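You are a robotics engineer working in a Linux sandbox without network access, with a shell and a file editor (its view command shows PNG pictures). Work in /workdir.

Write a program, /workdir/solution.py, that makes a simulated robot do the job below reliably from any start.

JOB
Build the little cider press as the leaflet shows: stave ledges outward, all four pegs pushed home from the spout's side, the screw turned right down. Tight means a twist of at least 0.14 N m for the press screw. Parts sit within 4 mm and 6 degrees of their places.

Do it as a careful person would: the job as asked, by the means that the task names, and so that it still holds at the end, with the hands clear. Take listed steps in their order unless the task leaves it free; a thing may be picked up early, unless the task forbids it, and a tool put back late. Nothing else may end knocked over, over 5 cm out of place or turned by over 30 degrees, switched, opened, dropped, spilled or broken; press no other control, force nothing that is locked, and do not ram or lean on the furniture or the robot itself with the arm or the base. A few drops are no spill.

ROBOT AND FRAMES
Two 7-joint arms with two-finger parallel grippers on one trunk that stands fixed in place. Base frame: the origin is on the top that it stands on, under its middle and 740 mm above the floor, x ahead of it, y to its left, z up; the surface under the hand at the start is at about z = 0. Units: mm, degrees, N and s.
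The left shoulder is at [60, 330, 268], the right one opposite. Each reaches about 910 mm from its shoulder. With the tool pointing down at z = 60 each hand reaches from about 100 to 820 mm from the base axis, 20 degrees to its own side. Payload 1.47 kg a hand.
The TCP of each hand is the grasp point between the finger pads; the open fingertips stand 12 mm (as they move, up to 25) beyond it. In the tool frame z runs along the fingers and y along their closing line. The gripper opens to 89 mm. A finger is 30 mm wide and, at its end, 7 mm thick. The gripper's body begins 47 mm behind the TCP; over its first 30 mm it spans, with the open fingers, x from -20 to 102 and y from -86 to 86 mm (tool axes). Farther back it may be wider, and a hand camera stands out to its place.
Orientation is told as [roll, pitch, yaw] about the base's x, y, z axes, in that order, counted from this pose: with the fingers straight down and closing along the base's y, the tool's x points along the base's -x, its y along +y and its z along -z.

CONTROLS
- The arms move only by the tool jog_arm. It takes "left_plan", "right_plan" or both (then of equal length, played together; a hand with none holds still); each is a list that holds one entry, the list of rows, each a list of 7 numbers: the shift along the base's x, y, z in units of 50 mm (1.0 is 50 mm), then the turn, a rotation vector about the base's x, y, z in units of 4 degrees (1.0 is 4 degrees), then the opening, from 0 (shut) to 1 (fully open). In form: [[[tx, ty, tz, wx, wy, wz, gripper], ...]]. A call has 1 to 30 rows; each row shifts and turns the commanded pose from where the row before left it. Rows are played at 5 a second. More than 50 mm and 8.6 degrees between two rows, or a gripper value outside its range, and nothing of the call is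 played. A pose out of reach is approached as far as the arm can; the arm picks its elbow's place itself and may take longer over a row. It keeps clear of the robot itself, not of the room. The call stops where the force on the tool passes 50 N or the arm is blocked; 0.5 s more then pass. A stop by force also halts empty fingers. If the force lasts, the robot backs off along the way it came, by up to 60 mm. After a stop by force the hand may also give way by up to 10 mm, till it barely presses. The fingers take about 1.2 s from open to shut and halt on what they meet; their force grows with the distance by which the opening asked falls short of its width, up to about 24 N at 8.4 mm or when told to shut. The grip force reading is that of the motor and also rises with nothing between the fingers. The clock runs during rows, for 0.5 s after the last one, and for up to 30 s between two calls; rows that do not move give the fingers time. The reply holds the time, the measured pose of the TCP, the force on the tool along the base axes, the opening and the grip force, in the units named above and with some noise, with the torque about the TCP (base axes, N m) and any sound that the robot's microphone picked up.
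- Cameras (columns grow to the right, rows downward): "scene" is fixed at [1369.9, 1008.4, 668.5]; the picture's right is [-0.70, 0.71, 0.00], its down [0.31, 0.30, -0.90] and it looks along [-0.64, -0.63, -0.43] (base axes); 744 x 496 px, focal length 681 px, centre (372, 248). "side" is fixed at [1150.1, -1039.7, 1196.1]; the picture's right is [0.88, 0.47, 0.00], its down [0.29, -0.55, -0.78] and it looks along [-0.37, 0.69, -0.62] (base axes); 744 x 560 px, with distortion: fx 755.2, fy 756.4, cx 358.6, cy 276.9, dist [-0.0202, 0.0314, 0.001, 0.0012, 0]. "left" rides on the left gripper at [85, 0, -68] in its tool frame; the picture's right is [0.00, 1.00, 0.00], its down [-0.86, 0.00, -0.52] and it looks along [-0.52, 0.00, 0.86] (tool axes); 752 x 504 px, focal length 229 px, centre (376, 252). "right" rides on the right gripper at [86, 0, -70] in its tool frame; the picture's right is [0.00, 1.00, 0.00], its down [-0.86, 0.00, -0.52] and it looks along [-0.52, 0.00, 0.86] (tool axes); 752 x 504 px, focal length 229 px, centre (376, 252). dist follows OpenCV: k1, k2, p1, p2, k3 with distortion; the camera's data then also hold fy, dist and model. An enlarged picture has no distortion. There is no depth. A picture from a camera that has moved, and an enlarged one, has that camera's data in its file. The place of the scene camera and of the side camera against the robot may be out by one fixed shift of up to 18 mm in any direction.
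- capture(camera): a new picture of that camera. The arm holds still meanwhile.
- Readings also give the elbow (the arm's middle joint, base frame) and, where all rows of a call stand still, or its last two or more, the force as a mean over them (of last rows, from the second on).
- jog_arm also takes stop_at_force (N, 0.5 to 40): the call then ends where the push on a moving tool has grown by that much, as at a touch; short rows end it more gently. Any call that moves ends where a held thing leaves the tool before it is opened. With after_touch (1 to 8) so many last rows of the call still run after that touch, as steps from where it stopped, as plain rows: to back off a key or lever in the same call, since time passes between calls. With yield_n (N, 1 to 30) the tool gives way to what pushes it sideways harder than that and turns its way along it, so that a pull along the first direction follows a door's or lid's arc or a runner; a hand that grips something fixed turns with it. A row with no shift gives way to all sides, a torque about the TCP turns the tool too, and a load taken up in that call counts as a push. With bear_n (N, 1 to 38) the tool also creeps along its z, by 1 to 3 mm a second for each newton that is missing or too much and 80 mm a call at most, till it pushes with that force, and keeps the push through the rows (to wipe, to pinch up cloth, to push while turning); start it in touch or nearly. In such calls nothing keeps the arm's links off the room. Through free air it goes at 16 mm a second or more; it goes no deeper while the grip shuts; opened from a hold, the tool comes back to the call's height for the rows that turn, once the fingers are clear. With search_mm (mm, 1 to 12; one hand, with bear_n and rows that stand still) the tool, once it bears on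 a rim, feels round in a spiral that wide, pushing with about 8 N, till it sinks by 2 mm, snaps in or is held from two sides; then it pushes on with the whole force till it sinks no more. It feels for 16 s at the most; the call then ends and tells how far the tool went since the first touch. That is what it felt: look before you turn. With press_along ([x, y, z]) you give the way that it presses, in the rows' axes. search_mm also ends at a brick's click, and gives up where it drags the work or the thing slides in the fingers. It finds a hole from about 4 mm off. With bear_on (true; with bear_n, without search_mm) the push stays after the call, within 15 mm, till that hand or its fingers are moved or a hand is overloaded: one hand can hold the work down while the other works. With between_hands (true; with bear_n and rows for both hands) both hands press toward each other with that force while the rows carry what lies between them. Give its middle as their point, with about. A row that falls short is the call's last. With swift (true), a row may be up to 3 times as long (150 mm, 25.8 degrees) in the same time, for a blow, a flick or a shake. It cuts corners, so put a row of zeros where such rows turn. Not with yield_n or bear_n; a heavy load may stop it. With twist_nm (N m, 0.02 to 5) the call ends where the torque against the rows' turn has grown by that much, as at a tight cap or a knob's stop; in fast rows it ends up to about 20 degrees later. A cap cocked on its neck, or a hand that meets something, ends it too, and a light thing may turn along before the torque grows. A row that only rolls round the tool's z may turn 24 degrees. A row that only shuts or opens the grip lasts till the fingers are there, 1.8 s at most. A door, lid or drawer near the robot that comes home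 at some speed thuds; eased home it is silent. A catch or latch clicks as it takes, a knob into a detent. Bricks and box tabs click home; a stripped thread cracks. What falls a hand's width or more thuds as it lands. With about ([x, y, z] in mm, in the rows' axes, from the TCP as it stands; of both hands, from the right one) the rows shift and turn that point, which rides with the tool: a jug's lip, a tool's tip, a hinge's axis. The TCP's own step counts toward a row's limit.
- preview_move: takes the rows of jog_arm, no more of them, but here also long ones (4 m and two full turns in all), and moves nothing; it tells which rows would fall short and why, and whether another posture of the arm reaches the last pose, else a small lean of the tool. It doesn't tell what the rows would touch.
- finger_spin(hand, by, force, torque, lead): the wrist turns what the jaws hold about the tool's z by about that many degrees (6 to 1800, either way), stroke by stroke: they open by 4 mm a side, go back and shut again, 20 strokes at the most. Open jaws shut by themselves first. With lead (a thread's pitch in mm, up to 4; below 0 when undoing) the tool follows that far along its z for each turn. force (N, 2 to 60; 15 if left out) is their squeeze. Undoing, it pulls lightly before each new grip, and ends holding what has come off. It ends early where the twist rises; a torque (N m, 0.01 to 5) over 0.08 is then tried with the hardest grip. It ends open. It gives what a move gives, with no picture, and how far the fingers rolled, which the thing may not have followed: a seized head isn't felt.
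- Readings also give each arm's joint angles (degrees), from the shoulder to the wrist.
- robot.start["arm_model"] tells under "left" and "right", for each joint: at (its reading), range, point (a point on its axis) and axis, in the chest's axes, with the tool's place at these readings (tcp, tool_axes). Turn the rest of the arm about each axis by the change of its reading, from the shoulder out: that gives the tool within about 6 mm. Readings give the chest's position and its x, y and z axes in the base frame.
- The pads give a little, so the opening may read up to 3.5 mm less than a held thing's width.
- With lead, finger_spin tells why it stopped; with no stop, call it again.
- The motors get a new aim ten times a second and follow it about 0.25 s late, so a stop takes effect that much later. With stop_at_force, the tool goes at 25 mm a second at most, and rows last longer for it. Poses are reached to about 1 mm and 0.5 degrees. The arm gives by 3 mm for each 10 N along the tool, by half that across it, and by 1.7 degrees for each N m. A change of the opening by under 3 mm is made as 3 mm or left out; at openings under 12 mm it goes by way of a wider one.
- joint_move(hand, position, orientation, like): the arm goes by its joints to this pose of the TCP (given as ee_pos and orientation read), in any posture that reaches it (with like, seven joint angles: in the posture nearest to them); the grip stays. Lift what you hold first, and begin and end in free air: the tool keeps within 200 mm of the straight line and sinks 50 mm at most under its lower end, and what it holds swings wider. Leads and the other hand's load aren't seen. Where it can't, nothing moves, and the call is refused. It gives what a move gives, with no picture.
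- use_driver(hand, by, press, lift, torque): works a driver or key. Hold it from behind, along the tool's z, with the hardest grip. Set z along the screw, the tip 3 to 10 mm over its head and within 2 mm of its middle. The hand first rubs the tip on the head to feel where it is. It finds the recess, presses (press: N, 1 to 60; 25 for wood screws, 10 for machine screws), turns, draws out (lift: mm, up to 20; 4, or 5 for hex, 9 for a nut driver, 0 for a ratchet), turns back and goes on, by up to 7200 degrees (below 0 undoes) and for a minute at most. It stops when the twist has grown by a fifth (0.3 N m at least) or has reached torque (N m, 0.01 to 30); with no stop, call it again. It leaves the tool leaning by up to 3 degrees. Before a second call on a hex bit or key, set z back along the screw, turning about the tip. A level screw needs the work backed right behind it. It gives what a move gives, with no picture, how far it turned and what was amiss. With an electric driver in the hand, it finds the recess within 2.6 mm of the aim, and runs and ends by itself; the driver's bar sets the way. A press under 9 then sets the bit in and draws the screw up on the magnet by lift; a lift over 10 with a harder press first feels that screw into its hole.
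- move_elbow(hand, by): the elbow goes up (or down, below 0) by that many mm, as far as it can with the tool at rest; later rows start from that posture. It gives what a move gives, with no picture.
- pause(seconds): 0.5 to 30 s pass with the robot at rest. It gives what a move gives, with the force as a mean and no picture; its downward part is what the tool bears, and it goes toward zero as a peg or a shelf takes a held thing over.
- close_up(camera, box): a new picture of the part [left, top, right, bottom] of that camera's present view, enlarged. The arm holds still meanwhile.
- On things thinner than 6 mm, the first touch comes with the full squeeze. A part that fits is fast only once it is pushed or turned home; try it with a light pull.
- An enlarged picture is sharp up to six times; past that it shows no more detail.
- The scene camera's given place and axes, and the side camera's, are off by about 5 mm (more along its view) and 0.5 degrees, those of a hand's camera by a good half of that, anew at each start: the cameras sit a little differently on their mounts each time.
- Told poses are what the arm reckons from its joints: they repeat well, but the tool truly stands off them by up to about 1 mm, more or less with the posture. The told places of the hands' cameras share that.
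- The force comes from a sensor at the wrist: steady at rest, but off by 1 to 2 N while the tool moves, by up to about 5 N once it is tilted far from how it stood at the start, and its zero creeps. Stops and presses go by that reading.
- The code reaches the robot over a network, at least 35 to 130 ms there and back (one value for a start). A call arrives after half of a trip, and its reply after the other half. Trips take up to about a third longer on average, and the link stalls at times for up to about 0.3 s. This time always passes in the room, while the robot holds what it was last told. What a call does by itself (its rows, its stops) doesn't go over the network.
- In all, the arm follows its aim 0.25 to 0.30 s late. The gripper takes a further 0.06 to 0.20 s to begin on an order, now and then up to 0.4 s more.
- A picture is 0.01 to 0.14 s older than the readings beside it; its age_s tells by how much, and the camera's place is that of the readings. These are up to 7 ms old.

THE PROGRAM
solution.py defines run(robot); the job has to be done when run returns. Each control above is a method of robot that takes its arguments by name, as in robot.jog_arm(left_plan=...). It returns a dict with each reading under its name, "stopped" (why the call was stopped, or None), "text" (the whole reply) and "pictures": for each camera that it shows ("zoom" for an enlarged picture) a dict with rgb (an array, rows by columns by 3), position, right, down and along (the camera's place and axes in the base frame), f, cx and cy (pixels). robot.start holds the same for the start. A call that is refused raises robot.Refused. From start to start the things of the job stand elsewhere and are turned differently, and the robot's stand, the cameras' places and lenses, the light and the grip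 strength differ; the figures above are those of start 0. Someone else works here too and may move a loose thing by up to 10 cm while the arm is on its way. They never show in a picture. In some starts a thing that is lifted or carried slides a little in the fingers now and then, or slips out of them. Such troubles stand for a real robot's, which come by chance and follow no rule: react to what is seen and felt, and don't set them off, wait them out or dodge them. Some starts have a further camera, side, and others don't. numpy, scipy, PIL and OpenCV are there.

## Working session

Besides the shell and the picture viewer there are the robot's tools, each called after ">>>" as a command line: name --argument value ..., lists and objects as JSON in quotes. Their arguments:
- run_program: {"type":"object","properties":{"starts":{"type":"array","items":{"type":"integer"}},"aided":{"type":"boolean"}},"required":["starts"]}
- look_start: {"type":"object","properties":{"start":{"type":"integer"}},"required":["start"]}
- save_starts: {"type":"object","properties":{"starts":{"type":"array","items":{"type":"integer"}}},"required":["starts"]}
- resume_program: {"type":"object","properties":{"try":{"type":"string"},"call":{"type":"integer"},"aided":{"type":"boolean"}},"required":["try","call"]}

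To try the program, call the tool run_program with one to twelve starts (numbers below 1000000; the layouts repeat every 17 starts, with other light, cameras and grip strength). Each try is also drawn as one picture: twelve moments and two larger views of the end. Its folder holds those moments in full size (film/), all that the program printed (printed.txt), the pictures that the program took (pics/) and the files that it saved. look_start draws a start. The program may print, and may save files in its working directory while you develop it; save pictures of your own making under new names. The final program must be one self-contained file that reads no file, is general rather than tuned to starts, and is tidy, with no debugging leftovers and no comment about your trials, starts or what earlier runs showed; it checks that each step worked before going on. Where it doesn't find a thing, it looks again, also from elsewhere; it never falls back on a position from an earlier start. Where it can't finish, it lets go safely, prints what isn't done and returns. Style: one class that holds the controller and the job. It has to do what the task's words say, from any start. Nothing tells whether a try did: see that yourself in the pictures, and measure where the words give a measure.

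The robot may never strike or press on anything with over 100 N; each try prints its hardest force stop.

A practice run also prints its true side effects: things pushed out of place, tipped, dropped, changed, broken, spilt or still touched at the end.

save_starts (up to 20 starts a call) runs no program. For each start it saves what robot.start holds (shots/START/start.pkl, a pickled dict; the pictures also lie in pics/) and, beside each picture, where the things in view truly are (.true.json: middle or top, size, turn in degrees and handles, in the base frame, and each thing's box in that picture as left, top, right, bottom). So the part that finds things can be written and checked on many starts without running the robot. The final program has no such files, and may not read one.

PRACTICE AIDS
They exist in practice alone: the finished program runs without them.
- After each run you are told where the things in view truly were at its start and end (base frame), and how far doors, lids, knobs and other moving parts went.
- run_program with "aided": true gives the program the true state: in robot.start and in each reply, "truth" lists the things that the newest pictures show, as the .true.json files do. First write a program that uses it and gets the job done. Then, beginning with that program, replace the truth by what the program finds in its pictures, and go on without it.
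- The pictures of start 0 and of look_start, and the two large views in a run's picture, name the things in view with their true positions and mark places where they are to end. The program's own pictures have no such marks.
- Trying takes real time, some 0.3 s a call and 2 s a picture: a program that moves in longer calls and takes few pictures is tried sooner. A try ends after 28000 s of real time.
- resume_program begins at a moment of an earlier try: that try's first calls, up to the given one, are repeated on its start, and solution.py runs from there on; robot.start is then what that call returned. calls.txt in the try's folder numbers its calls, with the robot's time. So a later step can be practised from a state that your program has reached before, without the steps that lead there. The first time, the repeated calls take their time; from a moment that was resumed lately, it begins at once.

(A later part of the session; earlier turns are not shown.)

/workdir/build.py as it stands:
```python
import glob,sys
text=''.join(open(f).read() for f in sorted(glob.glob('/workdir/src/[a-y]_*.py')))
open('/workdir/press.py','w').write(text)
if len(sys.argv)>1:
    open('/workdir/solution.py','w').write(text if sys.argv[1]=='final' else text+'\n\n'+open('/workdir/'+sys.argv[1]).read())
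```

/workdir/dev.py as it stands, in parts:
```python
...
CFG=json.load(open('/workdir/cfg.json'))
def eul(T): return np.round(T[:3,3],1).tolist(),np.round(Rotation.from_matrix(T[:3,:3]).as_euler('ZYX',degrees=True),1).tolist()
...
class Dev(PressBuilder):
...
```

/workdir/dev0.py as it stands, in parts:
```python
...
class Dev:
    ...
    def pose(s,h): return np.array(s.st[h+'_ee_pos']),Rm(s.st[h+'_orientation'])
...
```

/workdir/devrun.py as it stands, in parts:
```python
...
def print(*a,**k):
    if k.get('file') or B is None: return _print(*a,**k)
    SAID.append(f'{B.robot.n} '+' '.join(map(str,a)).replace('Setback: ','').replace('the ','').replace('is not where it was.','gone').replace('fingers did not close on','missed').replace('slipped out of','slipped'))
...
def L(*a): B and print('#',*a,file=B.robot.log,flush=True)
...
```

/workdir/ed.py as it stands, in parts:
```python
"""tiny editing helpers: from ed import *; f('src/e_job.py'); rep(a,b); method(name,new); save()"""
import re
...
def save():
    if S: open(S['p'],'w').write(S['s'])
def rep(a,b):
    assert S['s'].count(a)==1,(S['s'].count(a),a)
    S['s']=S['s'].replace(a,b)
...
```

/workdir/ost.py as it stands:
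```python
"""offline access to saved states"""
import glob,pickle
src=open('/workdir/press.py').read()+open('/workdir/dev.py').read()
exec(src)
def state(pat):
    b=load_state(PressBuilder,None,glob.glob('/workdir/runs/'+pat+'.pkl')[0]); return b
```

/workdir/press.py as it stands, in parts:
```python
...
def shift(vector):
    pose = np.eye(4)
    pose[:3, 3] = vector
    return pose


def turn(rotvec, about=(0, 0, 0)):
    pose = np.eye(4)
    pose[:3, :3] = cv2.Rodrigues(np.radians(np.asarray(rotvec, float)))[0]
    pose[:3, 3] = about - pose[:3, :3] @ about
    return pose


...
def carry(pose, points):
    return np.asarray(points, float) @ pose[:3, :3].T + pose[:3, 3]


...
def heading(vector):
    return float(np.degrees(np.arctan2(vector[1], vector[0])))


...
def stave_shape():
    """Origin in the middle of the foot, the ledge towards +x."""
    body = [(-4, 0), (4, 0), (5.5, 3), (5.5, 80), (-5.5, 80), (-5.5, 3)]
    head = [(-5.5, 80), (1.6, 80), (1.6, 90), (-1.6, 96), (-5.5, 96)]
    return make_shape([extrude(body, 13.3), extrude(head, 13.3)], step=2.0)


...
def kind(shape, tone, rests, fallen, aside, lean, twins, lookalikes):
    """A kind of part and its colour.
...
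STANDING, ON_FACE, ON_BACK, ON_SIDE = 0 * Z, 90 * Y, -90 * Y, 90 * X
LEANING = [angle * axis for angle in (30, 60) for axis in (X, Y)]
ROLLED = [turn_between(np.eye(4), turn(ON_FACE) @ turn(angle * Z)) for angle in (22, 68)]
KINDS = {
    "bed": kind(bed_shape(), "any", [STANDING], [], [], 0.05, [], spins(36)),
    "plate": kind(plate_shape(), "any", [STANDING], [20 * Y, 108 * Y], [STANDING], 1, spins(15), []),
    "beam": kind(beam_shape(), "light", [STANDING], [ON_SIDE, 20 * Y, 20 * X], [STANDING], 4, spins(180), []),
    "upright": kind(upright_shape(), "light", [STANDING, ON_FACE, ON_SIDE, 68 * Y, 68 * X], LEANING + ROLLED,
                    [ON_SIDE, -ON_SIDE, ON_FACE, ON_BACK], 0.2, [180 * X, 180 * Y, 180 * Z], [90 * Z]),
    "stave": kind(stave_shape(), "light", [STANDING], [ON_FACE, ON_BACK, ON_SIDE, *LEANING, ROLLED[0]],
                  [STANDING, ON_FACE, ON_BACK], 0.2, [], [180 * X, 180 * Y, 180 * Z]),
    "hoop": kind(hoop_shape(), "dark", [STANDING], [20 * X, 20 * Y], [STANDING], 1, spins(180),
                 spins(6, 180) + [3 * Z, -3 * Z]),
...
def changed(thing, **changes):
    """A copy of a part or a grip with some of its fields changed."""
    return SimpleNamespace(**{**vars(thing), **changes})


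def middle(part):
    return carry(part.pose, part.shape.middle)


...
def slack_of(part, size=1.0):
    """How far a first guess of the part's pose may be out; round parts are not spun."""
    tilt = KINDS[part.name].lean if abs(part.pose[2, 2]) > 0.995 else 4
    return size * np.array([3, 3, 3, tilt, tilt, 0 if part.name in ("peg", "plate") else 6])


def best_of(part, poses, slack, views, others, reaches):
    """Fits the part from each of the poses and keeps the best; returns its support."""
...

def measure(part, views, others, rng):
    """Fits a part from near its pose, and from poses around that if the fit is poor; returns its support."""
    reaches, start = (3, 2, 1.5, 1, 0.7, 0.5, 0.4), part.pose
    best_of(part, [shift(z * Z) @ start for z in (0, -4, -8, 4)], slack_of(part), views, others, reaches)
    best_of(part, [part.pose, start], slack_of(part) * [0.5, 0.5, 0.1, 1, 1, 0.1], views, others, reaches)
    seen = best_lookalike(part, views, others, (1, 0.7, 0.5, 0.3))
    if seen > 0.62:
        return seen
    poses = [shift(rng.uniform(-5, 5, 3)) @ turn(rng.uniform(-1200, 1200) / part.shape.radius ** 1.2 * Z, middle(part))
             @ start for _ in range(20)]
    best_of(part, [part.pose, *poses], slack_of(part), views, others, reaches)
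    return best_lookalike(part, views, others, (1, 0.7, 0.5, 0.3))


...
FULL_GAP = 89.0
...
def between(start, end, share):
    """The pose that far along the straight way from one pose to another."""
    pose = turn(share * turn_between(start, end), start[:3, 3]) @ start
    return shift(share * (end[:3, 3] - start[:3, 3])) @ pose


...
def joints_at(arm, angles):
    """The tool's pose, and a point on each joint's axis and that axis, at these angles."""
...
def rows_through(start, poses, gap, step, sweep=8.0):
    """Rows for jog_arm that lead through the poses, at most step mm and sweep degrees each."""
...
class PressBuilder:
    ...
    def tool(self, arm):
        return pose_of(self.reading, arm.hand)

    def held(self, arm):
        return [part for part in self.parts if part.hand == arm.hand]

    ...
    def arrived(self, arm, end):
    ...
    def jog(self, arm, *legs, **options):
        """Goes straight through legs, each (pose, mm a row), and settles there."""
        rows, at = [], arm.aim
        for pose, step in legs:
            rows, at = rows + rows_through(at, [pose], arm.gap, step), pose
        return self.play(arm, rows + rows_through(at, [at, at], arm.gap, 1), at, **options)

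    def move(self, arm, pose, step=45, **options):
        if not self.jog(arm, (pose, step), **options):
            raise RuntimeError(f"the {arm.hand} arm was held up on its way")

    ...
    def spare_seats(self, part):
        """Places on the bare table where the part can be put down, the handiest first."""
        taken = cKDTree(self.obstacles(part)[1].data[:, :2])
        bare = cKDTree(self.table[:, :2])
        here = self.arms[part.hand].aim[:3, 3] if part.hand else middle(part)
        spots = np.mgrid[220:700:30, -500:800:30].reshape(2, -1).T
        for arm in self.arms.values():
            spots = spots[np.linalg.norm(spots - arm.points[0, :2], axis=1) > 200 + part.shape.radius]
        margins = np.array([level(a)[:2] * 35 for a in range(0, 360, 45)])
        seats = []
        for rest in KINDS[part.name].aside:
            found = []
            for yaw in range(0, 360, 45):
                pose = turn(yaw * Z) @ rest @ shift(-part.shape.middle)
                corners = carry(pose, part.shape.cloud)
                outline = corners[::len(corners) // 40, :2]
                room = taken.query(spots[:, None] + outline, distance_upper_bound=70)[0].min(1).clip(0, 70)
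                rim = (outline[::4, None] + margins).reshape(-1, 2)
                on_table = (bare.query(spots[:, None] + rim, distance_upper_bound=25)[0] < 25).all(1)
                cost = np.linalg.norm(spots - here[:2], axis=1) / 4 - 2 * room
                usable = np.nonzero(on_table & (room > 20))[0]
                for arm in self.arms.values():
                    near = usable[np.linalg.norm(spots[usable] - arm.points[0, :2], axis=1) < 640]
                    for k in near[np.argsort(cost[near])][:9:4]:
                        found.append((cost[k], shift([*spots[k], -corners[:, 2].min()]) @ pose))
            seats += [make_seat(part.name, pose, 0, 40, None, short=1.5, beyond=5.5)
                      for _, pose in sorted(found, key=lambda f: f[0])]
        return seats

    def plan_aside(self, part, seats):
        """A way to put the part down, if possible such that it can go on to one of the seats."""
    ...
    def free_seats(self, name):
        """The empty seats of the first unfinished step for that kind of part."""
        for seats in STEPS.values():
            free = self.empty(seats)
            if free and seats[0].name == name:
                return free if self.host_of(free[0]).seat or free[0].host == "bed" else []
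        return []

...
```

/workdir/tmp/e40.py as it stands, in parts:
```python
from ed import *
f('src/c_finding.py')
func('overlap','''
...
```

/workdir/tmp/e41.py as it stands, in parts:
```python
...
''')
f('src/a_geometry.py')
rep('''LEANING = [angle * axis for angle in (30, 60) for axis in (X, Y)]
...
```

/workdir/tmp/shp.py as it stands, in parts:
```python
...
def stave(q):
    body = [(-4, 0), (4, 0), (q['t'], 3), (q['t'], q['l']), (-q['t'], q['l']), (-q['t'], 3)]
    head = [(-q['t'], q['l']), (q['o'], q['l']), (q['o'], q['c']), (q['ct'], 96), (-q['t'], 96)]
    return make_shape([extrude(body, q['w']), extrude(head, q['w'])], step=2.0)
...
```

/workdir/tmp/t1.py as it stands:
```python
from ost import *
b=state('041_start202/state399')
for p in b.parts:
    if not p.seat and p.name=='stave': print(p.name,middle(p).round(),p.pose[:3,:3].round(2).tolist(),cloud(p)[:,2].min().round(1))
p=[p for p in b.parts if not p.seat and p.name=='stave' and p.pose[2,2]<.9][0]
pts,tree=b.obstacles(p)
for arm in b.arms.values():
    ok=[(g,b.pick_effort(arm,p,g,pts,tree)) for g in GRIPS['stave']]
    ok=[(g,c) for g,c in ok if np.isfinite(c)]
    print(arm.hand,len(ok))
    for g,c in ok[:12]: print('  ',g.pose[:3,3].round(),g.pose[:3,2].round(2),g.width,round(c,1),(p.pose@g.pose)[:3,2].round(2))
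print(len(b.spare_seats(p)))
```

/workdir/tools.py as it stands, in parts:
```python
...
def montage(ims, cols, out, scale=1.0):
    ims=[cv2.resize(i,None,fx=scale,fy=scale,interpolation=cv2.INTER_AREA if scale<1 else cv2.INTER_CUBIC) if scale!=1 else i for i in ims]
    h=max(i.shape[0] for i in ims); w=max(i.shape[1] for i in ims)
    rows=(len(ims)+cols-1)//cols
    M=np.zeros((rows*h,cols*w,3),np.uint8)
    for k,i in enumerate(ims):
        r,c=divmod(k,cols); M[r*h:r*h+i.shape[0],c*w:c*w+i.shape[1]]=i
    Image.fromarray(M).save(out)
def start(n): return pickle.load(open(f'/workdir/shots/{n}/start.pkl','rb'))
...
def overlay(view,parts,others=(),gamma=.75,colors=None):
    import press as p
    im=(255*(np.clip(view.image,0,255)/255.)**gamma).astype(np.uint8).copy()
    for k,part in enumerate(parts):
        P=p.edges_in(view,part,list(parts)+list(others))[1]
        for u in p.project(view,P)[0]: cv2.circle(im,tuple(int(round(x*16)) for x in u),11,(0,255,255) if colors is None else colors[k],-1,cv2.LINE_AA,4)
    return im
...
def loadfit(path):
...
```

```bash
cd /workdir && sed -i 's/state399/state410/' tmp/t1.py && ./p tmp/t1.py; cat devrun.py | head -90
```

```text
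stave [603. -62.  66.] [[1.0, -0.03, 0.0], [0.03, 1.0, -0.02], [-0.0, 0.02, 1.0]] 18.0
stave [638. -40.  29.] [[-0.14, -0.31, 0.94], [-0.99, -0.03, -0.16], [0.08, -0.95, -0.3]] 1.0
left 4
   [  0. -14.  75.] [0.   0.94 0.34] 11 0.9 [ 0.03 -0.08 -1.  ]
   [  0. -20.  73.] [0.   0.94 0.34] 11 0.1 [ 0.03 -0.08 -1.  ]
   [  0. -14.  75.] [0.   0.94 0.34] 11 3.7 [ 0.03 -0.08 -1.  ]
   [  0. -20.  73.] [0.   0.94 0.34] 11 2.3 [ 0.03 -0.08 -1.  ]
right 4
   [  0. -14.  75.] [0.   0.94 0.34] 11 6.0 [ 0.03 -0.08 -1.  ]
   [  0. -20.  73.] [0.   0.94 0.34] 11 4.9 [ 0.03 -0.08 -1.  ]
   [  0. -14.  75.] [0.   0.94 0.34] 11 6.7 [ 0.03 -0.08 -1.  ]
   [  0. -20.  73.] [0.   0.94 0.34] 11 5.5 [ 0.03 -0.08 -1.  ]
144
B=None; SAID=[]; _print=print
def print(*a,**k):
    if k.get('file') or B is None: return _print(*a,**k)
    SAID.append(f'{B.robot.n} '+' '.join(map(str,a)).replace('Setback: ','').replace('the ','').replace('is not where it was.','gone').replace('fingers did not close on','missed').replace('slipped out of','slipped'))
def say(b,*a): L(b.robot.n,*a)
def L(*a): B and print('#',*a,file=B.robot.log,flush=True)
def snap(views,parts,others,who):
    keep(B,views,([(p.name,a,p.hand,p.pose.copy()) for p,a in parts],[pack(o) for o in others]),who)
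    L(' fit',who,*[f"{p.name} {dif(a,p.pose)} s{'/'.join(f'{support(p,[v],list(others)):.2f}' for v in views)}" for p,a in parts])
_bl=best_lookalike
def best_lookalike(part,views,others,*a):
    r=_bl(part,views,others,*a); part.support=r; return r
_me=measure
def measure(part,views,others,rng):
    a=part.pose; r=_me(part,views,others,rng); snap(views,[(part,a)],others,'inspect'); return r
_bo=best_of
def best_of(part,*a):
    r=_bo(part,*a); part.fitted=part.pose
    if part.name=='fingers': L(' fingers',part.pose[:3,3].round(2),round(r,2))
    return r
import contextlib
@contextlib.contextmanager
def zooms(s):
    V=[]; zm=s.zoom; own='zoom' in s.__dict__; s.zoom=lambda *x:(V.append(zm(*x)),V[-1])[1]
    try: yield V
    finally:
        if own: s.zoom=zm
        else: del s.zoom
class Dev(PressBuilder):
    def inspect(s,arm,part,grip):
        L('inspect',part.name,eul(part.pose),arm.hand,'grip',eul(grip.pose),grip.width); return super().inspect(arm,part,grip)
    def measure_held(s,arm,part,guides):
        t=time.time()
        with zooms(s) as V: super().measure_held(arm,part,guides)
        keep(s,V,([(part.name,part.gripped,part.hand,part.pose.copy())],[pack(o) for o in s.blockers(arm)]),'held')
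        D=part.pose@inverse(part.gripped)
        L(' fit held',part.name,dif(shift(14*Z),D@shift(14*Z)),'s'+'/'.join(f'{support(part,[v],s.blockers(arm)):.2f}' for v in V),f'{time.time()-t:.0f}s')
    def measure_guides(s,arm,guides,views):
        a=[g.pose for g in guides]
        try: super().measure_guides(arm,guides,views)
        finally:
            if guides: L(' fit guide',guides[0].name,dif(a[0],guides[0].pose),f'{support(guides[0],views,s.blockers(arm)):.2f}')
    def enter(s,arm,part,seat,twin,tip):
        r=super().enter(arm,part,seat,twin,tip); L(' enter',r,dif(s.seated(seat,seat.short,twin),s.tool(arm)@part.pose)); return r
    def calibrate_scene(s,bed):
        with zooms(s) as V: super().calibrate_scene(bed)
        V[0].pose=s.scene.pose; snap(V,[(bed,bed.pose)],[],'scene'); L(' scene',dif(s.scene.told,s.scene.pose))
    def sits(s,arm,part,seat):
        a=part.pose
        with zooms(s) as V: r=super().sits(arm,part,seat)
        q=changed(part,pose=part.fitted); O=[o for o in s.blockers(arm) if o is not part]
        snap(V,[(q,a)],O,'sits'); L(' sits',r,'short',round(s.shortfall(q,seat),1) if seat.host else dif(s.seated(seat),q.pose)); return r
    def calibrate(s,arm,scanned,bed):
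        super().calibrate(arm,scanned,bed); L(' mount',arm.hand,dif(np.eye(4),arm.mount))
    def swing(s,arm,poses,**k):
        r=super().swing(arm,poses,**k)
        if not r: L(' no swing',arm.hand,eul(arm.aim),eul(poses[0]))
        return r
    def put(s,c,part):
        L('put',part.name,c.arm.hand,'cost',round(getattr(c,'cost',-1),1),[i for i,x in enumerate(SEATS) if x is c.seat] or eul(c.seat.pose)); super().put(c,part)
    def survey_again(s,spot):
        if s.robot.n-s.n0>CFG.get('calls',1100): raise RuntimeError('out of calls')
        t=time.time(); old=list(s.parts); super().survey_again(spot)
        say(s,'survey_again',spot.round(),'new',[(p.name,eul(p.pose),round(getattr(p,'support',-1),2)) for p in s.parts if not any(p is o for o in old)],'missing',s.missing_parts(),round(time.time()-t))
    def check_in(s,scan,part,others):
        if part.seat and part.name=='stave':
            oo=[o for o in others if o is not part]; q=changed(part); fc=visible_edges(part.shape,carry(inverse(part.pose),scan.view.pose[:3,3]))
            L(' stave',np.array([len(edges_in(scan.view,part,oo)[0])/len(fc),best_of(q,[part.pose],slack_of(part,.2),scan.views,oo,(1.5,1,.7)),likeness(scan,tone_mask(scan,'light'),part.shape,q.pose[None],400)[0]]))
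        super().check_in(scan,part,others)
    def scan(s,arm,position):
        sc=super().scan(arm,position); keep(s,sc.views,([],[pack(p) for p in s.parts]),'scan'); return sc
    def set_aside(s,part,seats): say(s,'aside',part.name); super().set_aside(part,seats)
    def survey(s):
        t=time.time(); super().survey(); say(s,'survey',round(time.time()-t),s.missing_parts())
        for p in s.parts: L('  found',p.name,eul(p.pose),round(p.support,2))
    def work(s):
        save_state(s,[p.name for p in s.parts if p.seat][-1:])
        if sum(p.seat is not None for p in s.parts)>=CFG.get('parts',99) or s.robot.n-s.n0>CFG.get('calls',1100) or s.setbacks>CFG.get('setbacks',6): s.setbacks=99; return
        try: return super().work()
        except Exception as e: L('EXC',e); raise
if os.path.exists('/workdir/devx.py'): exec(open('/workdir/devx.py').read())
def run(robot):
    global B
    t=time.time()
    if robot.start['clock']==0: B=Dev(Counted(robot))
    else: B=load_state(Dev,robot,CFG['state'])
    B.n0=B.robot.n
    try: B.build()
    except Exception: traceback.print_exc(limit=-3,file=sys.stdout)
    save_state(B,'end'); _print('; '.join(SAID)[-420:]); _print('placed',sum(p.seat is not None for p in B.parts),'real',round(time.time()-t))
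```

```bash
cd /workdir && for r in runs/038_* runs/041_*; do n=$(basename $r); grep -h "DROP peg" $r/printed.txt $r/log.txt 2>/dev/null | head -1 | cut -c1-80 | sed "s/^/$n /"; awk '/EXC the peg slipped/{f=1; print "   slip at",last} /^[0-9]/{last=$1" "$5" "$6" "$7} f&&/survey_again/&&/\(.peg./{print "   ",$0; c++; if(c>=1){f=0;c=0}}' $r/log.txt | cut -c1-170 | head -4; done
```

```text
038_start155 152 DROP stave [564. -15. 247.]; 154 stave slipped right hand.; 626 DROP peg [63
   slip at 628 [635.2, 494.3, 120.0]
    # 640 survey_again [636. 494. 120.] new [('peg', ([634.6, 487.0, 15.7], [121.6, 88.1, -56.2]), np.float64(0.57))] missing {} 18
038_start156 DROP hoop [ 373. -162.  272.]; 465 hoop slipped left hand.; 605 DROP peg [647. 4
   slip at 607 [646.6, 403.4, 121.7]
    # 619 survey_again [646. 404. 122.] new [('peg', ([588.8, 235.8, 8.0], [-108.9, 86.7, 164.0]), np.float64(0.64))] missing {} 16
   slip at 1165 [638.9, 458.1, 120.7]
    # 1177 survey_again [639. 458. 121.] new [('peg', ([623.5, 462.3, 17.2], [-33.8, 87.4, 155.2]), np.float64(0.65))] missing {} 11
038_start161 s place.; 528 DROP upright [468. 385. 396.]; 530 upright slipped left hand.; 637
   slip at 639 [622.7, 478.4, 96.7]
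    # 651 survey_again [622. 478.  97.] new [('peg', ([656.9, 607.9, 10.1], [129.0, 70.6, -45.2]), np.float64(0.59))] missing {} 22
038_start162 342 DROP stave [584. 143. 259.]; 344 stave slipped left hand.; 545 DROP plate [4
   slip at 652 [571.5, 624.3, 117.6]
    # 664 survey_again [572. 624. 118.] new [('peg', ([557.9, 709.7, 9.5], [-115.7, 82.5, 157.2]), np.float64(0.72))] missing {} 18
041_start187 256 DROP stave [610. -86. 268.]; 258 stave slipped right hand.; 466 DROP upright
   slip at 579 [576.7, 338.4, 158.5]
    # 591 survey_again [577. 338. 158.] new [('peg', ([670.9, 379.6, 7.4], [-32.6, 83.3, 91.5]), np.float64(0.66)), ('peg', ([409.9, 251.4, 68.4], [166.6, 83.2, -80.9]), 
041_start191 159 DROP stave [ 619. -194.  176.]; 161 stave slipped right hand.; 401 DROP hoop
   slip at 728 [668.4, 280.3, 108.8]
    # 740 survey_again [668. 280. 109.] new [('peg', ([681.4, 279.7, 6.2], [-56.1, 87.4, 123.2]), np.float64(0.76))] missing {} 13
041_start192 330 DROP stave [548. -90. 153.]; 332 stave slipped left hand.; 403 DROP hoop [ 5
   slip at 637 [666.9, 341.1, 310.5]
    # 649 survey_again [667. 341. 310.] new [('peg', ([652.3, 149.0, 7.3], [-43.8, 87.0, -129.7]), np.float64(0.62))] missing {} 20
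041_start194 344 DROP stave [553. -40. 213.]; 346 stave slipped left hand.; 412 stave slipped
   slip at 800 [583.7, 418.2, 224.4]
    # 812 survey_again [584. 418. 224.] new [('peg', ([561.1, 417.1, 16.2], [-122.0, 89.5, 57.8]), np.float64(0.62))] missing {} 13
   slip at 861 [542.4, 331.0, 233.3]
    # 873 survey_again [542. 331. 233.] new [('peg', ([490.7, 340.0, 2.8], [-166.5, 88.0, -174.6]), np.float64(0.71))] missing {} 19
   slip at 608 [542.4, 728.9, 120.0]
    # 643 survey_again [620. 480.   0.] new [('peg', ([515.5, 221.7, 127.1], [110.2, 48.2, 3.0]), np.float64(0.5))] missing {} 26
041_start197 365 DROP stave [550.  25. 280.]; 367 stave slipped left hand.; 556 missed peg.; 
   slip at 673 [648.5, 543.2, 159.1]
    # 707 survey_again [540. 720.   0.] new [('peg', ([378.2, 395.1, 18.0], [58.7, 46.4, -9.6]), np.float64(0.43))] missing {} 24
041_start199 232 DROP stave [ 534. -193.  168.]; 234 stave slipped right hand.; 404 hoop slip
   slip at 676 [653.2, 423.8, 144.9]
    # 688 survey_again [653. 424. 145.] new [('peg', ([676.5, 442.2, 6.9], [131.7, 83.4, 158.9]), np.float64(0.76))] missing {} 25
041_start203 200 DROP stave [ 615. -142.  172.]; 202 stave slipped right hand.; 638 DROP peg 
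   slip at 640 [682.6, 350.6, 170.7]
    # 652 survey_again [683. 351. 171.] new [('peg', ([669.0, 352.5, 5.6], [-73.3, 88.2, 111.7]), np.float64(0.74))] missing {} 15
```

```bash
cd /workdir && sed -n '/^def fit(/,/^def support/p' src/b_vision.py; sed -n '/^def support/,/^def mottling/p' src/b_vision.py | head -40; grep -n "def loadfit" -A16 tools.py
```

```text
def fit(views, groups, reaches, others=(), cameras=()):
    """Moves parts, and corrects cameras, until model edges lie on the pictures' edges.

    groups lists (parts, slack) and cameras lists (views, slack); the members of one entry share
    one correction. A slack gives the expected error in own axes: three shifts, three turns.
    """
    slack = np.maximum(np.array([s for _, s in [*groups, *cameras]], float).ravel(), 1e-4)
    moved = np.zeros(len(slack))
    members = [(g, part) for g, (parts, _) in enumerate(groups) for part in parts]
    blockers = [part for _, part in members] + list(others)
    shown = {}
    for round_, reach in enumerate(reaches):
        jacobians, errors, weights = [], [], []
        pivots = [pivot(parts[0]) for parts, _ in groups]
        for k, (view, (g, part)) in enumerate(itertools.product(views, members)):
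            if round_ % 3 == 0:
                shown[k] = edges_in(view, part, blockers)[0]
            if not len(shown[k]):
                continue
            points, gradients, error, weight = edge_residuals(view, part, shown[k], reach)
            jacobian = np.zeros((len(points), len(slack)))
            frames = [(g, view.tools[part.hand] @ pivots[g] if part.hand else pivots[g], 1)]
            frames += [(len(groups) + c, view.pose, -1) for c, (shared, _) in enumerate(cameras)
                       if any(view is member for member in shared)]
            for column, frame, sign in frames:
                turning = np.radians(np.cross(points - frame[:3, 3], gradients))
                jacobian[:, 6 * column:6 * column + 6] = sign * np.c_[gradients @ frame[:3, :3],
                                                                      turning @ frame[:3, :3]]
            jacobians.append(jacobian)
            errors.append(error)
            weights.append(weight)
        if not jacobians:
            return
        jacobian, error, weight = (np.concatenate(x) for x in (jacobians, errors, weights))
        step = np.zeros(len(slack))
        for _ in range(5):
            robust = weight / (0.3 + reach) ** 2 / (1 + ((error - jacobian @ step) / (0.6 * reach)) ** 2)
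            step = np.linalg.solve(jacobian.T @ (jacobian * robust[:, None]) + np.diag(slack ** -2),
                                   jacobian.T @ (robust * error) - moved / slack ** 2)
        moved += step
        motions = [shift(own[:3]) @ turn(own[3:]) for own in step.reshape(-1, 6)]
        for g, part in members:
            part.pose = pivots[g] @ motions[g] @ inverse(pivots[g]) @ part.pose
        for (shared, _), motion in zip(cameras, motions[len(groups):]):
            for view in shared:
                view.pose = view.pose @ motion


# ------------------------------------------------------------------------------ stereo

def smooth_costs(costs, step_cost=0.12, jump_cost=1.6):
    """Semi-global matching along rows and columns."""
    total = np.zeros_like(costs)
    for axis in (0, 1):
        lines, sums = np.moveaxis(costs, axis, 0), np.moveaxis(total, axis, 0)
        for order in (range(len(lines)), reversed(range(len(lines)))):
            path = np.zeros_like(lines[0])
            for k in order:
                best = np.minimum(path, jump_cost)
                np.minimum(best[:, 1:], path[:, :-1] + step_cost, out=best[:, 1:])
                np.minimum(best[:, :-1], path[:, 1:] + step_cost, out=best[:, :-1])
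                path = best + lines[k]
                sums[k] += path
                path -= path.min(1, keepdims=True)
    return total


def stereo(views, top=285.0, levels=120):
    """Points seen in the first view, by sweeping level planes through all the views.

    Each point comes with its colour and with whether it is sure and lies on an edge.
    """
    first = views[0]
    eye, size = first.pose[:3, 3], first.image.shape[1::-1]
    greys = [np.log(view.image @ np.float32([0.35, 0.45, 0.2]) + 12) for view in views]
    details = [cv2.GaussianBlur(g, (0, 0), 0.6) - cv2.GaussianBlur(g, (0, 0), 2.2) for g in greys]
    halve = lambda image: cv2.resize(image, (size[0] // 2, size[1] // 2), interpolation=cv2.INTER_AREA)
    pool = lambda image: cv2.blur(halve(image), (3, 3))
    back = first.pose[:3, :3] @ np.linalg.inv(first.lens)
    nearness = np.linspace(1 / (eye[2] + 15), 1 / (eye[2] - top), levels)
    energy = pool(details[0] ** 2)
    costs = np.zeros((*energy.shape, levels + 1), np.float32)
    for k, plane in enumerate([1 / (eye[2] + 740), *nearness]):
        mismatch = []
        for view, detail in zip(views[1:], details[1:]):
            warp = (view.lens @ view.pose[:3, :3].T
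                    @ (np.eye(3) - np.outer(eye - view.pose[:3, 3], plane * Z)) @ back)
            seen = cv2.warpPerspective(detail, warp, size, flags=cv2.INTER_LINEAR | cv2.WARP_INVERSE_MAP)
            mismatch.append(1 - (2 * pool(seen * details[0]) + 4e-5) / (energy + pool(seen ** 2) + 1e-4))
        costs[..., k] = (0.3 * (np.minimum(mismatch[0], mismatch[2]) + np.minimum(mismatch[1], mismatch[3]))
                         + 0.1 * sum(mismatch))
    best = smooth_costs(costs).argmin(-1)
    within, best = (best > 1) & (best < levels), best.clip(2, levels - 1)
    before, at, after = (np.take_along_axis(costs, best[..., None] + k, -1)[..., 0] for k in (-1, 0, 1))
    exact = best - 1 + np.clip(0.5 * (before - after) / np.maximum(before - 2 * at + after, 1e-6), -0.7, 0.7)
    drop = 1 / (nearness[0] + exact * (nearness[1] - nearness[0]))
    rows, columns = np.indices(best.shape)
    rays = np.stack([2 * columns + 0.5, 2 * rows + 0.5, np.ones(best.shape)], -1) @ back.T
    points = eye - rays * (drop / rays[..., 2])[..., None]
    sure = within & (cv2.blur(at, (3, 3)) < 0.5)
    cv2.filterSpeckles(patches := np.where(sure, best, 0).astype(np.int16), 0, 40, 2)
    tones = np.uint8(np.clip(45 * np.log(cv2.GaussianBlur(first.image, (0, 0), 0.8) + 12.0), 0, 255))
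    edge = halve(cv2.Canny(tones, 7, 14, L2gradient=True)) > 0
    return SimpleNamespace(view=first, views=views, points=points, sure=patches > 0, edge=edge,
                           colours=halve(np.float32(first.image)))
def support(part, views, others=()):
    """How well, on average, the pictures show the part's edges where its pose puts them."""
    matches = edge_matches(part, views, others)
    return matches.sum() / (len(matches) + 20)


def evidence(part, views, others=()):
    """How many more of the part's edges show than would by chance; compares rival poses."""
    return (edge_matches(part, views, others) - 0.3).sum()


def pivot(part):
    """The frame that a part's errors are told in: its middle, or the pads that hold it."""
    return shift(PADS) if part.hand else part.pose @ shift(part.shape.middle)


def fit(views, groups, reaches, others=(), cameras=()):
    """Moves parts, and corrects cameras, until model edges lie on the pictures' edges.

    groups lists (parts, slack) and cameras lists (views, slack); the members of one entry share
    one correction. A slack gives the expected error in own axes: three shifts, three turns.
    """
    slack = np.maximum(np.array([s for _, s in [*groups, *cameras]], float).ravel(), 1e-4)
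    moved = np.zeros(len(slack))
    members = [(g, part) for g, (parts, _) in enumerate(groups) for part in parts]
    blockers = [part for _, part in members] + list(others)
    shown = {}
    for round_, reach in enumerate(reaches):
        jacobians, errors, weights = [], [], []
        pivots = [pivot(parts[0]) for parts, _ in groups]
        for k, (view, (g, part)) in enumerate(itertools.product(views, members)):
            if round_ % 3 == 0:
                shown[k] = edges_in(view, part, blockers)[0]
            if not len(shown[k]):
                continue
            points, gradients, error, weight = edge_residuals(view, part, shown[k], reach)
            jacobian = np.zeros((len(points), len(slack)))
            frames = [(g, view.tools[part.hand] @ pivots[g] if part.hand else pivots[g], 1)]
            frames += [(len(groups) + c, view.pose, -1) for c, (shared, _) in enumerate(cameras)
                       if any(view is member for member in shared)]
29:def loadfit(path):
30-    import press as p
31-    from types import SimpleNamespace as NS
32-    V,(P,O)=pickle.load(open(glob.glob('/workdir/runs/'+path)[0],'rb'))
33-    views=[NS(**{**v,'image':cv2.GaussianBlur(cv2.imdecode(v['image'],1).astype(np.float32),(0,0),.7)}) for v in V]
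34-    def mk(name,pose,hand):
35-        if name in('finger','gripper'): return p.gripper_part(hand,pose if name=='gripper' else 2*abs(pose[1,3]))
36-        q=p.make_part(name,pose); q.hand=hand; return q
37-    parts=[mk(n,b,h) for n,a,h,b in P]
38-    for q,x in zip(parts,P): q.before=x[1]
39-    others=[mk(*o) for o in O if not any(o[0]==q.name and np.allclose(o[1],q.pose) for q in parts)]
40-    return views,parts,others
```

```bash
cd /workdir && ./p build.py && cat > tmp/t2.py <<'E'
from tools import *
from press import *
np.set_printoptions(precision=2,suppress=True,linewidth=200)
ims=[]
for f in ['041_start189/fit0314_inspect*','041_start189/fit0392_inspect*','041_start189/fit0470_inspect*','041_start202/fit0300_inspect*','041_start202/fit0415_inspect*','041_start189/fit0368_inspect*']:
    V,P,O=loadfit(f); p=P[0]; s=p.before
    base=shift([*carry(s,10*Z)[:2],10])@turn(heading(s[:3,0])*Z)
    poses=[base@shift(x*X)@turn(a*Y)@turn(k*Z) for a in (-9,-6,0,6,9) for x in (-4,0,4) for k in (0,180)]
    r=best_of(p,poses,[3,3,3,.5,3,6],V,O,(3,2,1.5,1,.7,.5,.4))
    print(f,round(r,2),s[:3,3],p.pose[:3,3],Rotation.from_matrix(p.pose[:3,:3]).as_euler('ZYX',degrees=True))
    ims.append(overlay(V[-1],[p],O))
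montage(ims,3,'tmp/m1.png',.58)
E
./p tmp/t2.py
```

```text
041_start189/fit0314_inspect* 0.62 [ 537.16 -136.33    5.86] [ 538.08 -136.11   11.13] [-3.33 -6.38  0.24]
041_start189/fit0392_inspect* 0.64 [538.96 -85.54  -1.83] [540.48 -86.36  10.91] [-4.13 -5.67 -0.11]
041_start189/fit0470_inspect* 0.67 [ 533.45 -135.49    9.28] [ 537.92 -137.04   10.63] [-4.21 -5.79  0.08]
041_start202/fit0300_inspect* 0.63 [598.32 -62.02  11.64] [596.1  -63.47  11.52] [ 1.89  5.66 -0.35]
041_start202/fit0415_inspect* 0.64 [602.68 -60.93  18.28] [596.68 -63.78  11.82] [-0.15  5.48 -0.08]
041_start189/fit0368_inspect* 0.71 [616.7  -40.81  10.49] [615.83 -41.66  10.98] [-2.77 -0.35 -0.17]
```

View /workdir/tmp/m1.png

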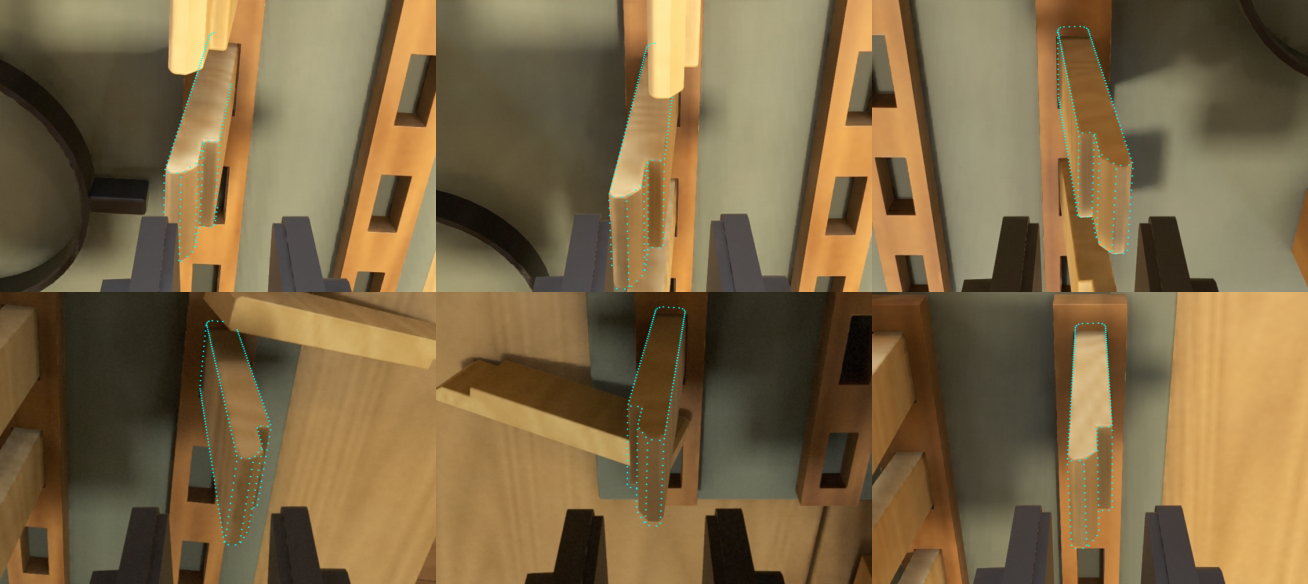

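```bash
cd /workdir && cp -r src tmp/src_041 && cat > tmp/e1.py <<'E'
from ed import *
f('src/a_geometry.py')
rep('''ROLLED = [''','''SLOT_LEAN = 5.7
ROLLED = [''')
rep('''    "stave": kind(stave_shape(), "light", [STANDING], [ON_FACE, ON_BACK, ON_SIDE, *LEANING, ROLLED[0]],
                  [STANDING, ON_FACE, ON_BACK], 0.2, [], [180 * X, 180 * Y, 180 * Z]),''',
'''    "stave": kind(stave_shape(), "light", [STANDING],
                  [SLOT_LEAN * Y, -SLOT_LEAN * Y, ON_FACE, ON_BACK, ON_SIDE, *LEANING, ROLLED[0]],
                  [STANDING, ON_FACE, ON_BACK, ON_SIDE, -ON_SIDE], 0.2, [], [180 * X, 180 * Y, 180 * Z]),''')
save()
f('src/c_finding.py')
rep('''if abs(part.pose[2, 2]) > 0.995 else 4''','''if abs(part.pose[2, 2]) > 0.99 + 0.005 * (part.name != "stave") else 4''') if 0 else None
rep('''def measure(part, views, others, rng):''','''def slot_poses(stave):
    """Poses near a standing stave's own: plumb, or leaning as far as a slot of the rack lets it."""
    plumb = shift(middle(stave)) @ turn(heading(stave.pose[:3, 0]) * Z) @ shift(-stave.shape.middle)
    return [shift(z * Z) @ plumb @ turn(lean * Y, height * Z) for z in (-9, 0, 9)
            for lean in (0, -SLOT_LEAN, SLOT_LEAN) for height in (10, 48, 86)]


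def measure(part, views, others, rng):''')
rep('''             @ start for _ in range(20)]
''','''             @ start for _ in range(20)]
    if part.name == "stave" and start[2, 2] > 0.98:
        poses += slot_poses(changed(part, pose=start))
''')
save()
f('src/e_job.py')
rep('''        """Places on the bare table where the part can be put down, the handiest first."""''',
'''        """Places on the bare table where the part can be put down, the handiest first.

        The last of them leave it tilted as it lay, so that it settles when it is let go.
        """''')
rep('''        for rest in KINDS[part.name].aside:''','''        lay = part.source.pose if part.hand else part.pose
        for rest in [*KINDS[part.name].aside, shift(-lay[:3, 3]) @ lay]:''')
save()
E
./p tmp/e1.py && ./p build.py && cat > tmp/t2.py <<'E'
from tools import *
from press import *
import time
np.set_printoptions(precision=2,suppress=True,linewidth=200)
for f in ['041_start189/fit0314_inspect*','041_start189/fit0392_inspect*','041_start189/fit0470_inspect*','041_start202/fit0300_inspect*','041_start202/fit0415_inspect*','041_start189/fit0368_inspect*']:
    V,P,O=loadfit(f); p=P[0]; s=p.pose=p.before; t=time.time()
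    r=measure(p,V,O,np.random.default_rng(0))
    print(f,round(r,2),s[:3,3],p.pose[:3,3],Rotation.from_matrix(p.pose[:3,:3]).as_euler('ZYX',degrees=True),round(time.time()-t,1))
E
./p tmp/t2.py; cat >> tmp/t1.py <<'E'
import time; t=time.time()
c=b.plan_aside(p,b.free_seats('stave')); print(c and (c.cost,eul(c.seat.pose)),time.time()-t)
E
./p tmp/t1.py | tail -2
```

```text
041_start189/fit0314_inspect* 0.62 [ 537.16 -136.33    5.86] [ 537.84 -136.37   11.33] [-3.15 -6.2  -0.05] 2.9
041_start189/fit0392_inspect* 0.64 [538.96 -85.54  -1.83] [540.47 -86.35  11.02] [-4.27 -5.7  -0.06] 2.9
041_start189/fit0470_inspect* 0.67 [ 533.45 -135.49    9.28] [ 537.92 -137.04   10.65] [-4.22 -5.79  0.08] 2.9
041_start202/fit0300_inspect* 0.64 [598.32 -62.02  11.64] [596.17 -63.61  11.82] [ 1.83  5.62 -0.51] 2.7
041_start202/fit0415_inspect* 0.65 [602.68 -60.93  18.28] [596.16 -63.95  10.4 ] [ 0.67  5.67 -0.08] 2.8
041_start189/fit0368_inspect* 0.7 [616.7  -40.81  10.49] [615.72 -41.53  10.87] [-2.87 -0.25 -0.03] 0.4
288
(np.float64(32.31375109965238), ([670.0, 112.0, 13.3], [0.0, 0.0, -90.0])) 116.2657949924469
```

```bash
cd /workdir && cat > devx.py <<'E'
# forced early drops for practising recovery
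_sw=Dev.swing; _lf=Dev.lift
def _drop(s,arm,name,onward):
    print('DROP',name,s.tool(arm)[:3,3].round())
    g=s.reading[arm.hand+'_finger_gap']; o=min(1,(g+12)/89); k=arm.hand+'_plan'
    rows=rows_through(arm.aim,onward,o*FULL_GAP,35)[:24]
    s.robot.jog_arm(**{k:[rows+[[0]*6+[o]]*4+[[0,0,.4,0,0,0,o]]*2]}); s.reading=s.robot.jog_arm(**{k:[[[0]*7]*8]}); s.far=None; s.arrived(arm,arm.aim)
def lift(s,arm,part):
    if not hasattr(s,'plan'):
        seed=int(os.getcwd().rsplit('start',1)[1].split('_')[0].strip('/')); r=np.random.default_rng(seed); s.drng=r
        s.plan={('stave',int(k)) for k in r.choice(10,CFG.get('staves',1),replace=False)}|{('peg',int(k)) for k in r.choice(4,CFG.get('pegs',1),replace=False)}|{(str(n),int(r.integers(0,2)) if n=='upright' else 0) for n in r.choice(['hoop','plate','upright','beam','screw'],CFG.get('big',1),replace=False)}
        L('drop plan',s.plan)
    key=(part.name,sum(p.name==part.name and p.seat is not None for p in s.parts)); s.far=None
    if key in s.plan: s.plan.discard(key); s.far=s.drng.uniform(50,CFG.get('far',260))-45
    return _lf(s,arm,part)
def swing(s,arm,poses,**k):
    H=s.held(arm)
    if H and getattr(s,'far',None) is not None:
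        routes=[]
        for route in s.routes(arm,poses):
            routes.append(route)
            if route[0]>18: break
        room,up,over,angles=max(routes,key=lambda r:r[0],default=(0,None,None,None))
        if room>=4:
            rise=np.linalg.norm(up[:3,3]-arm.aim[:3,3]); P=[joints_at(arm,a)[0] for a in angles]
            if s.far<rise: s.move(arm,between(arm.aim,up,s.far/rise)); on=[up]
            else:
                if rise>1: s.move(arm,up)
                d=np.cumsum([np.linalg.norm(a[:3,3]-b[:3,3]) for a,b in zip(P,P[1:])]); n=max(1,int((d<s.far-rise-40).sum()))
                s.jog(arm,*((p,30) for p in P[1:n+1])); on=P[n+2:n+9:2]
            _drop(s,arm,H[0].name,on)
    return _sw(s,arm,poses,**k)
Dev.swing=swing; Dev.lift=lift
E
echo '{"calls":1200,"setbacks":13,"parts":11,"staves":3,"pegs":0,"big":0,"far":240}' > cfg.json; ./p build.py dev.py
```

```text
(no output)
```

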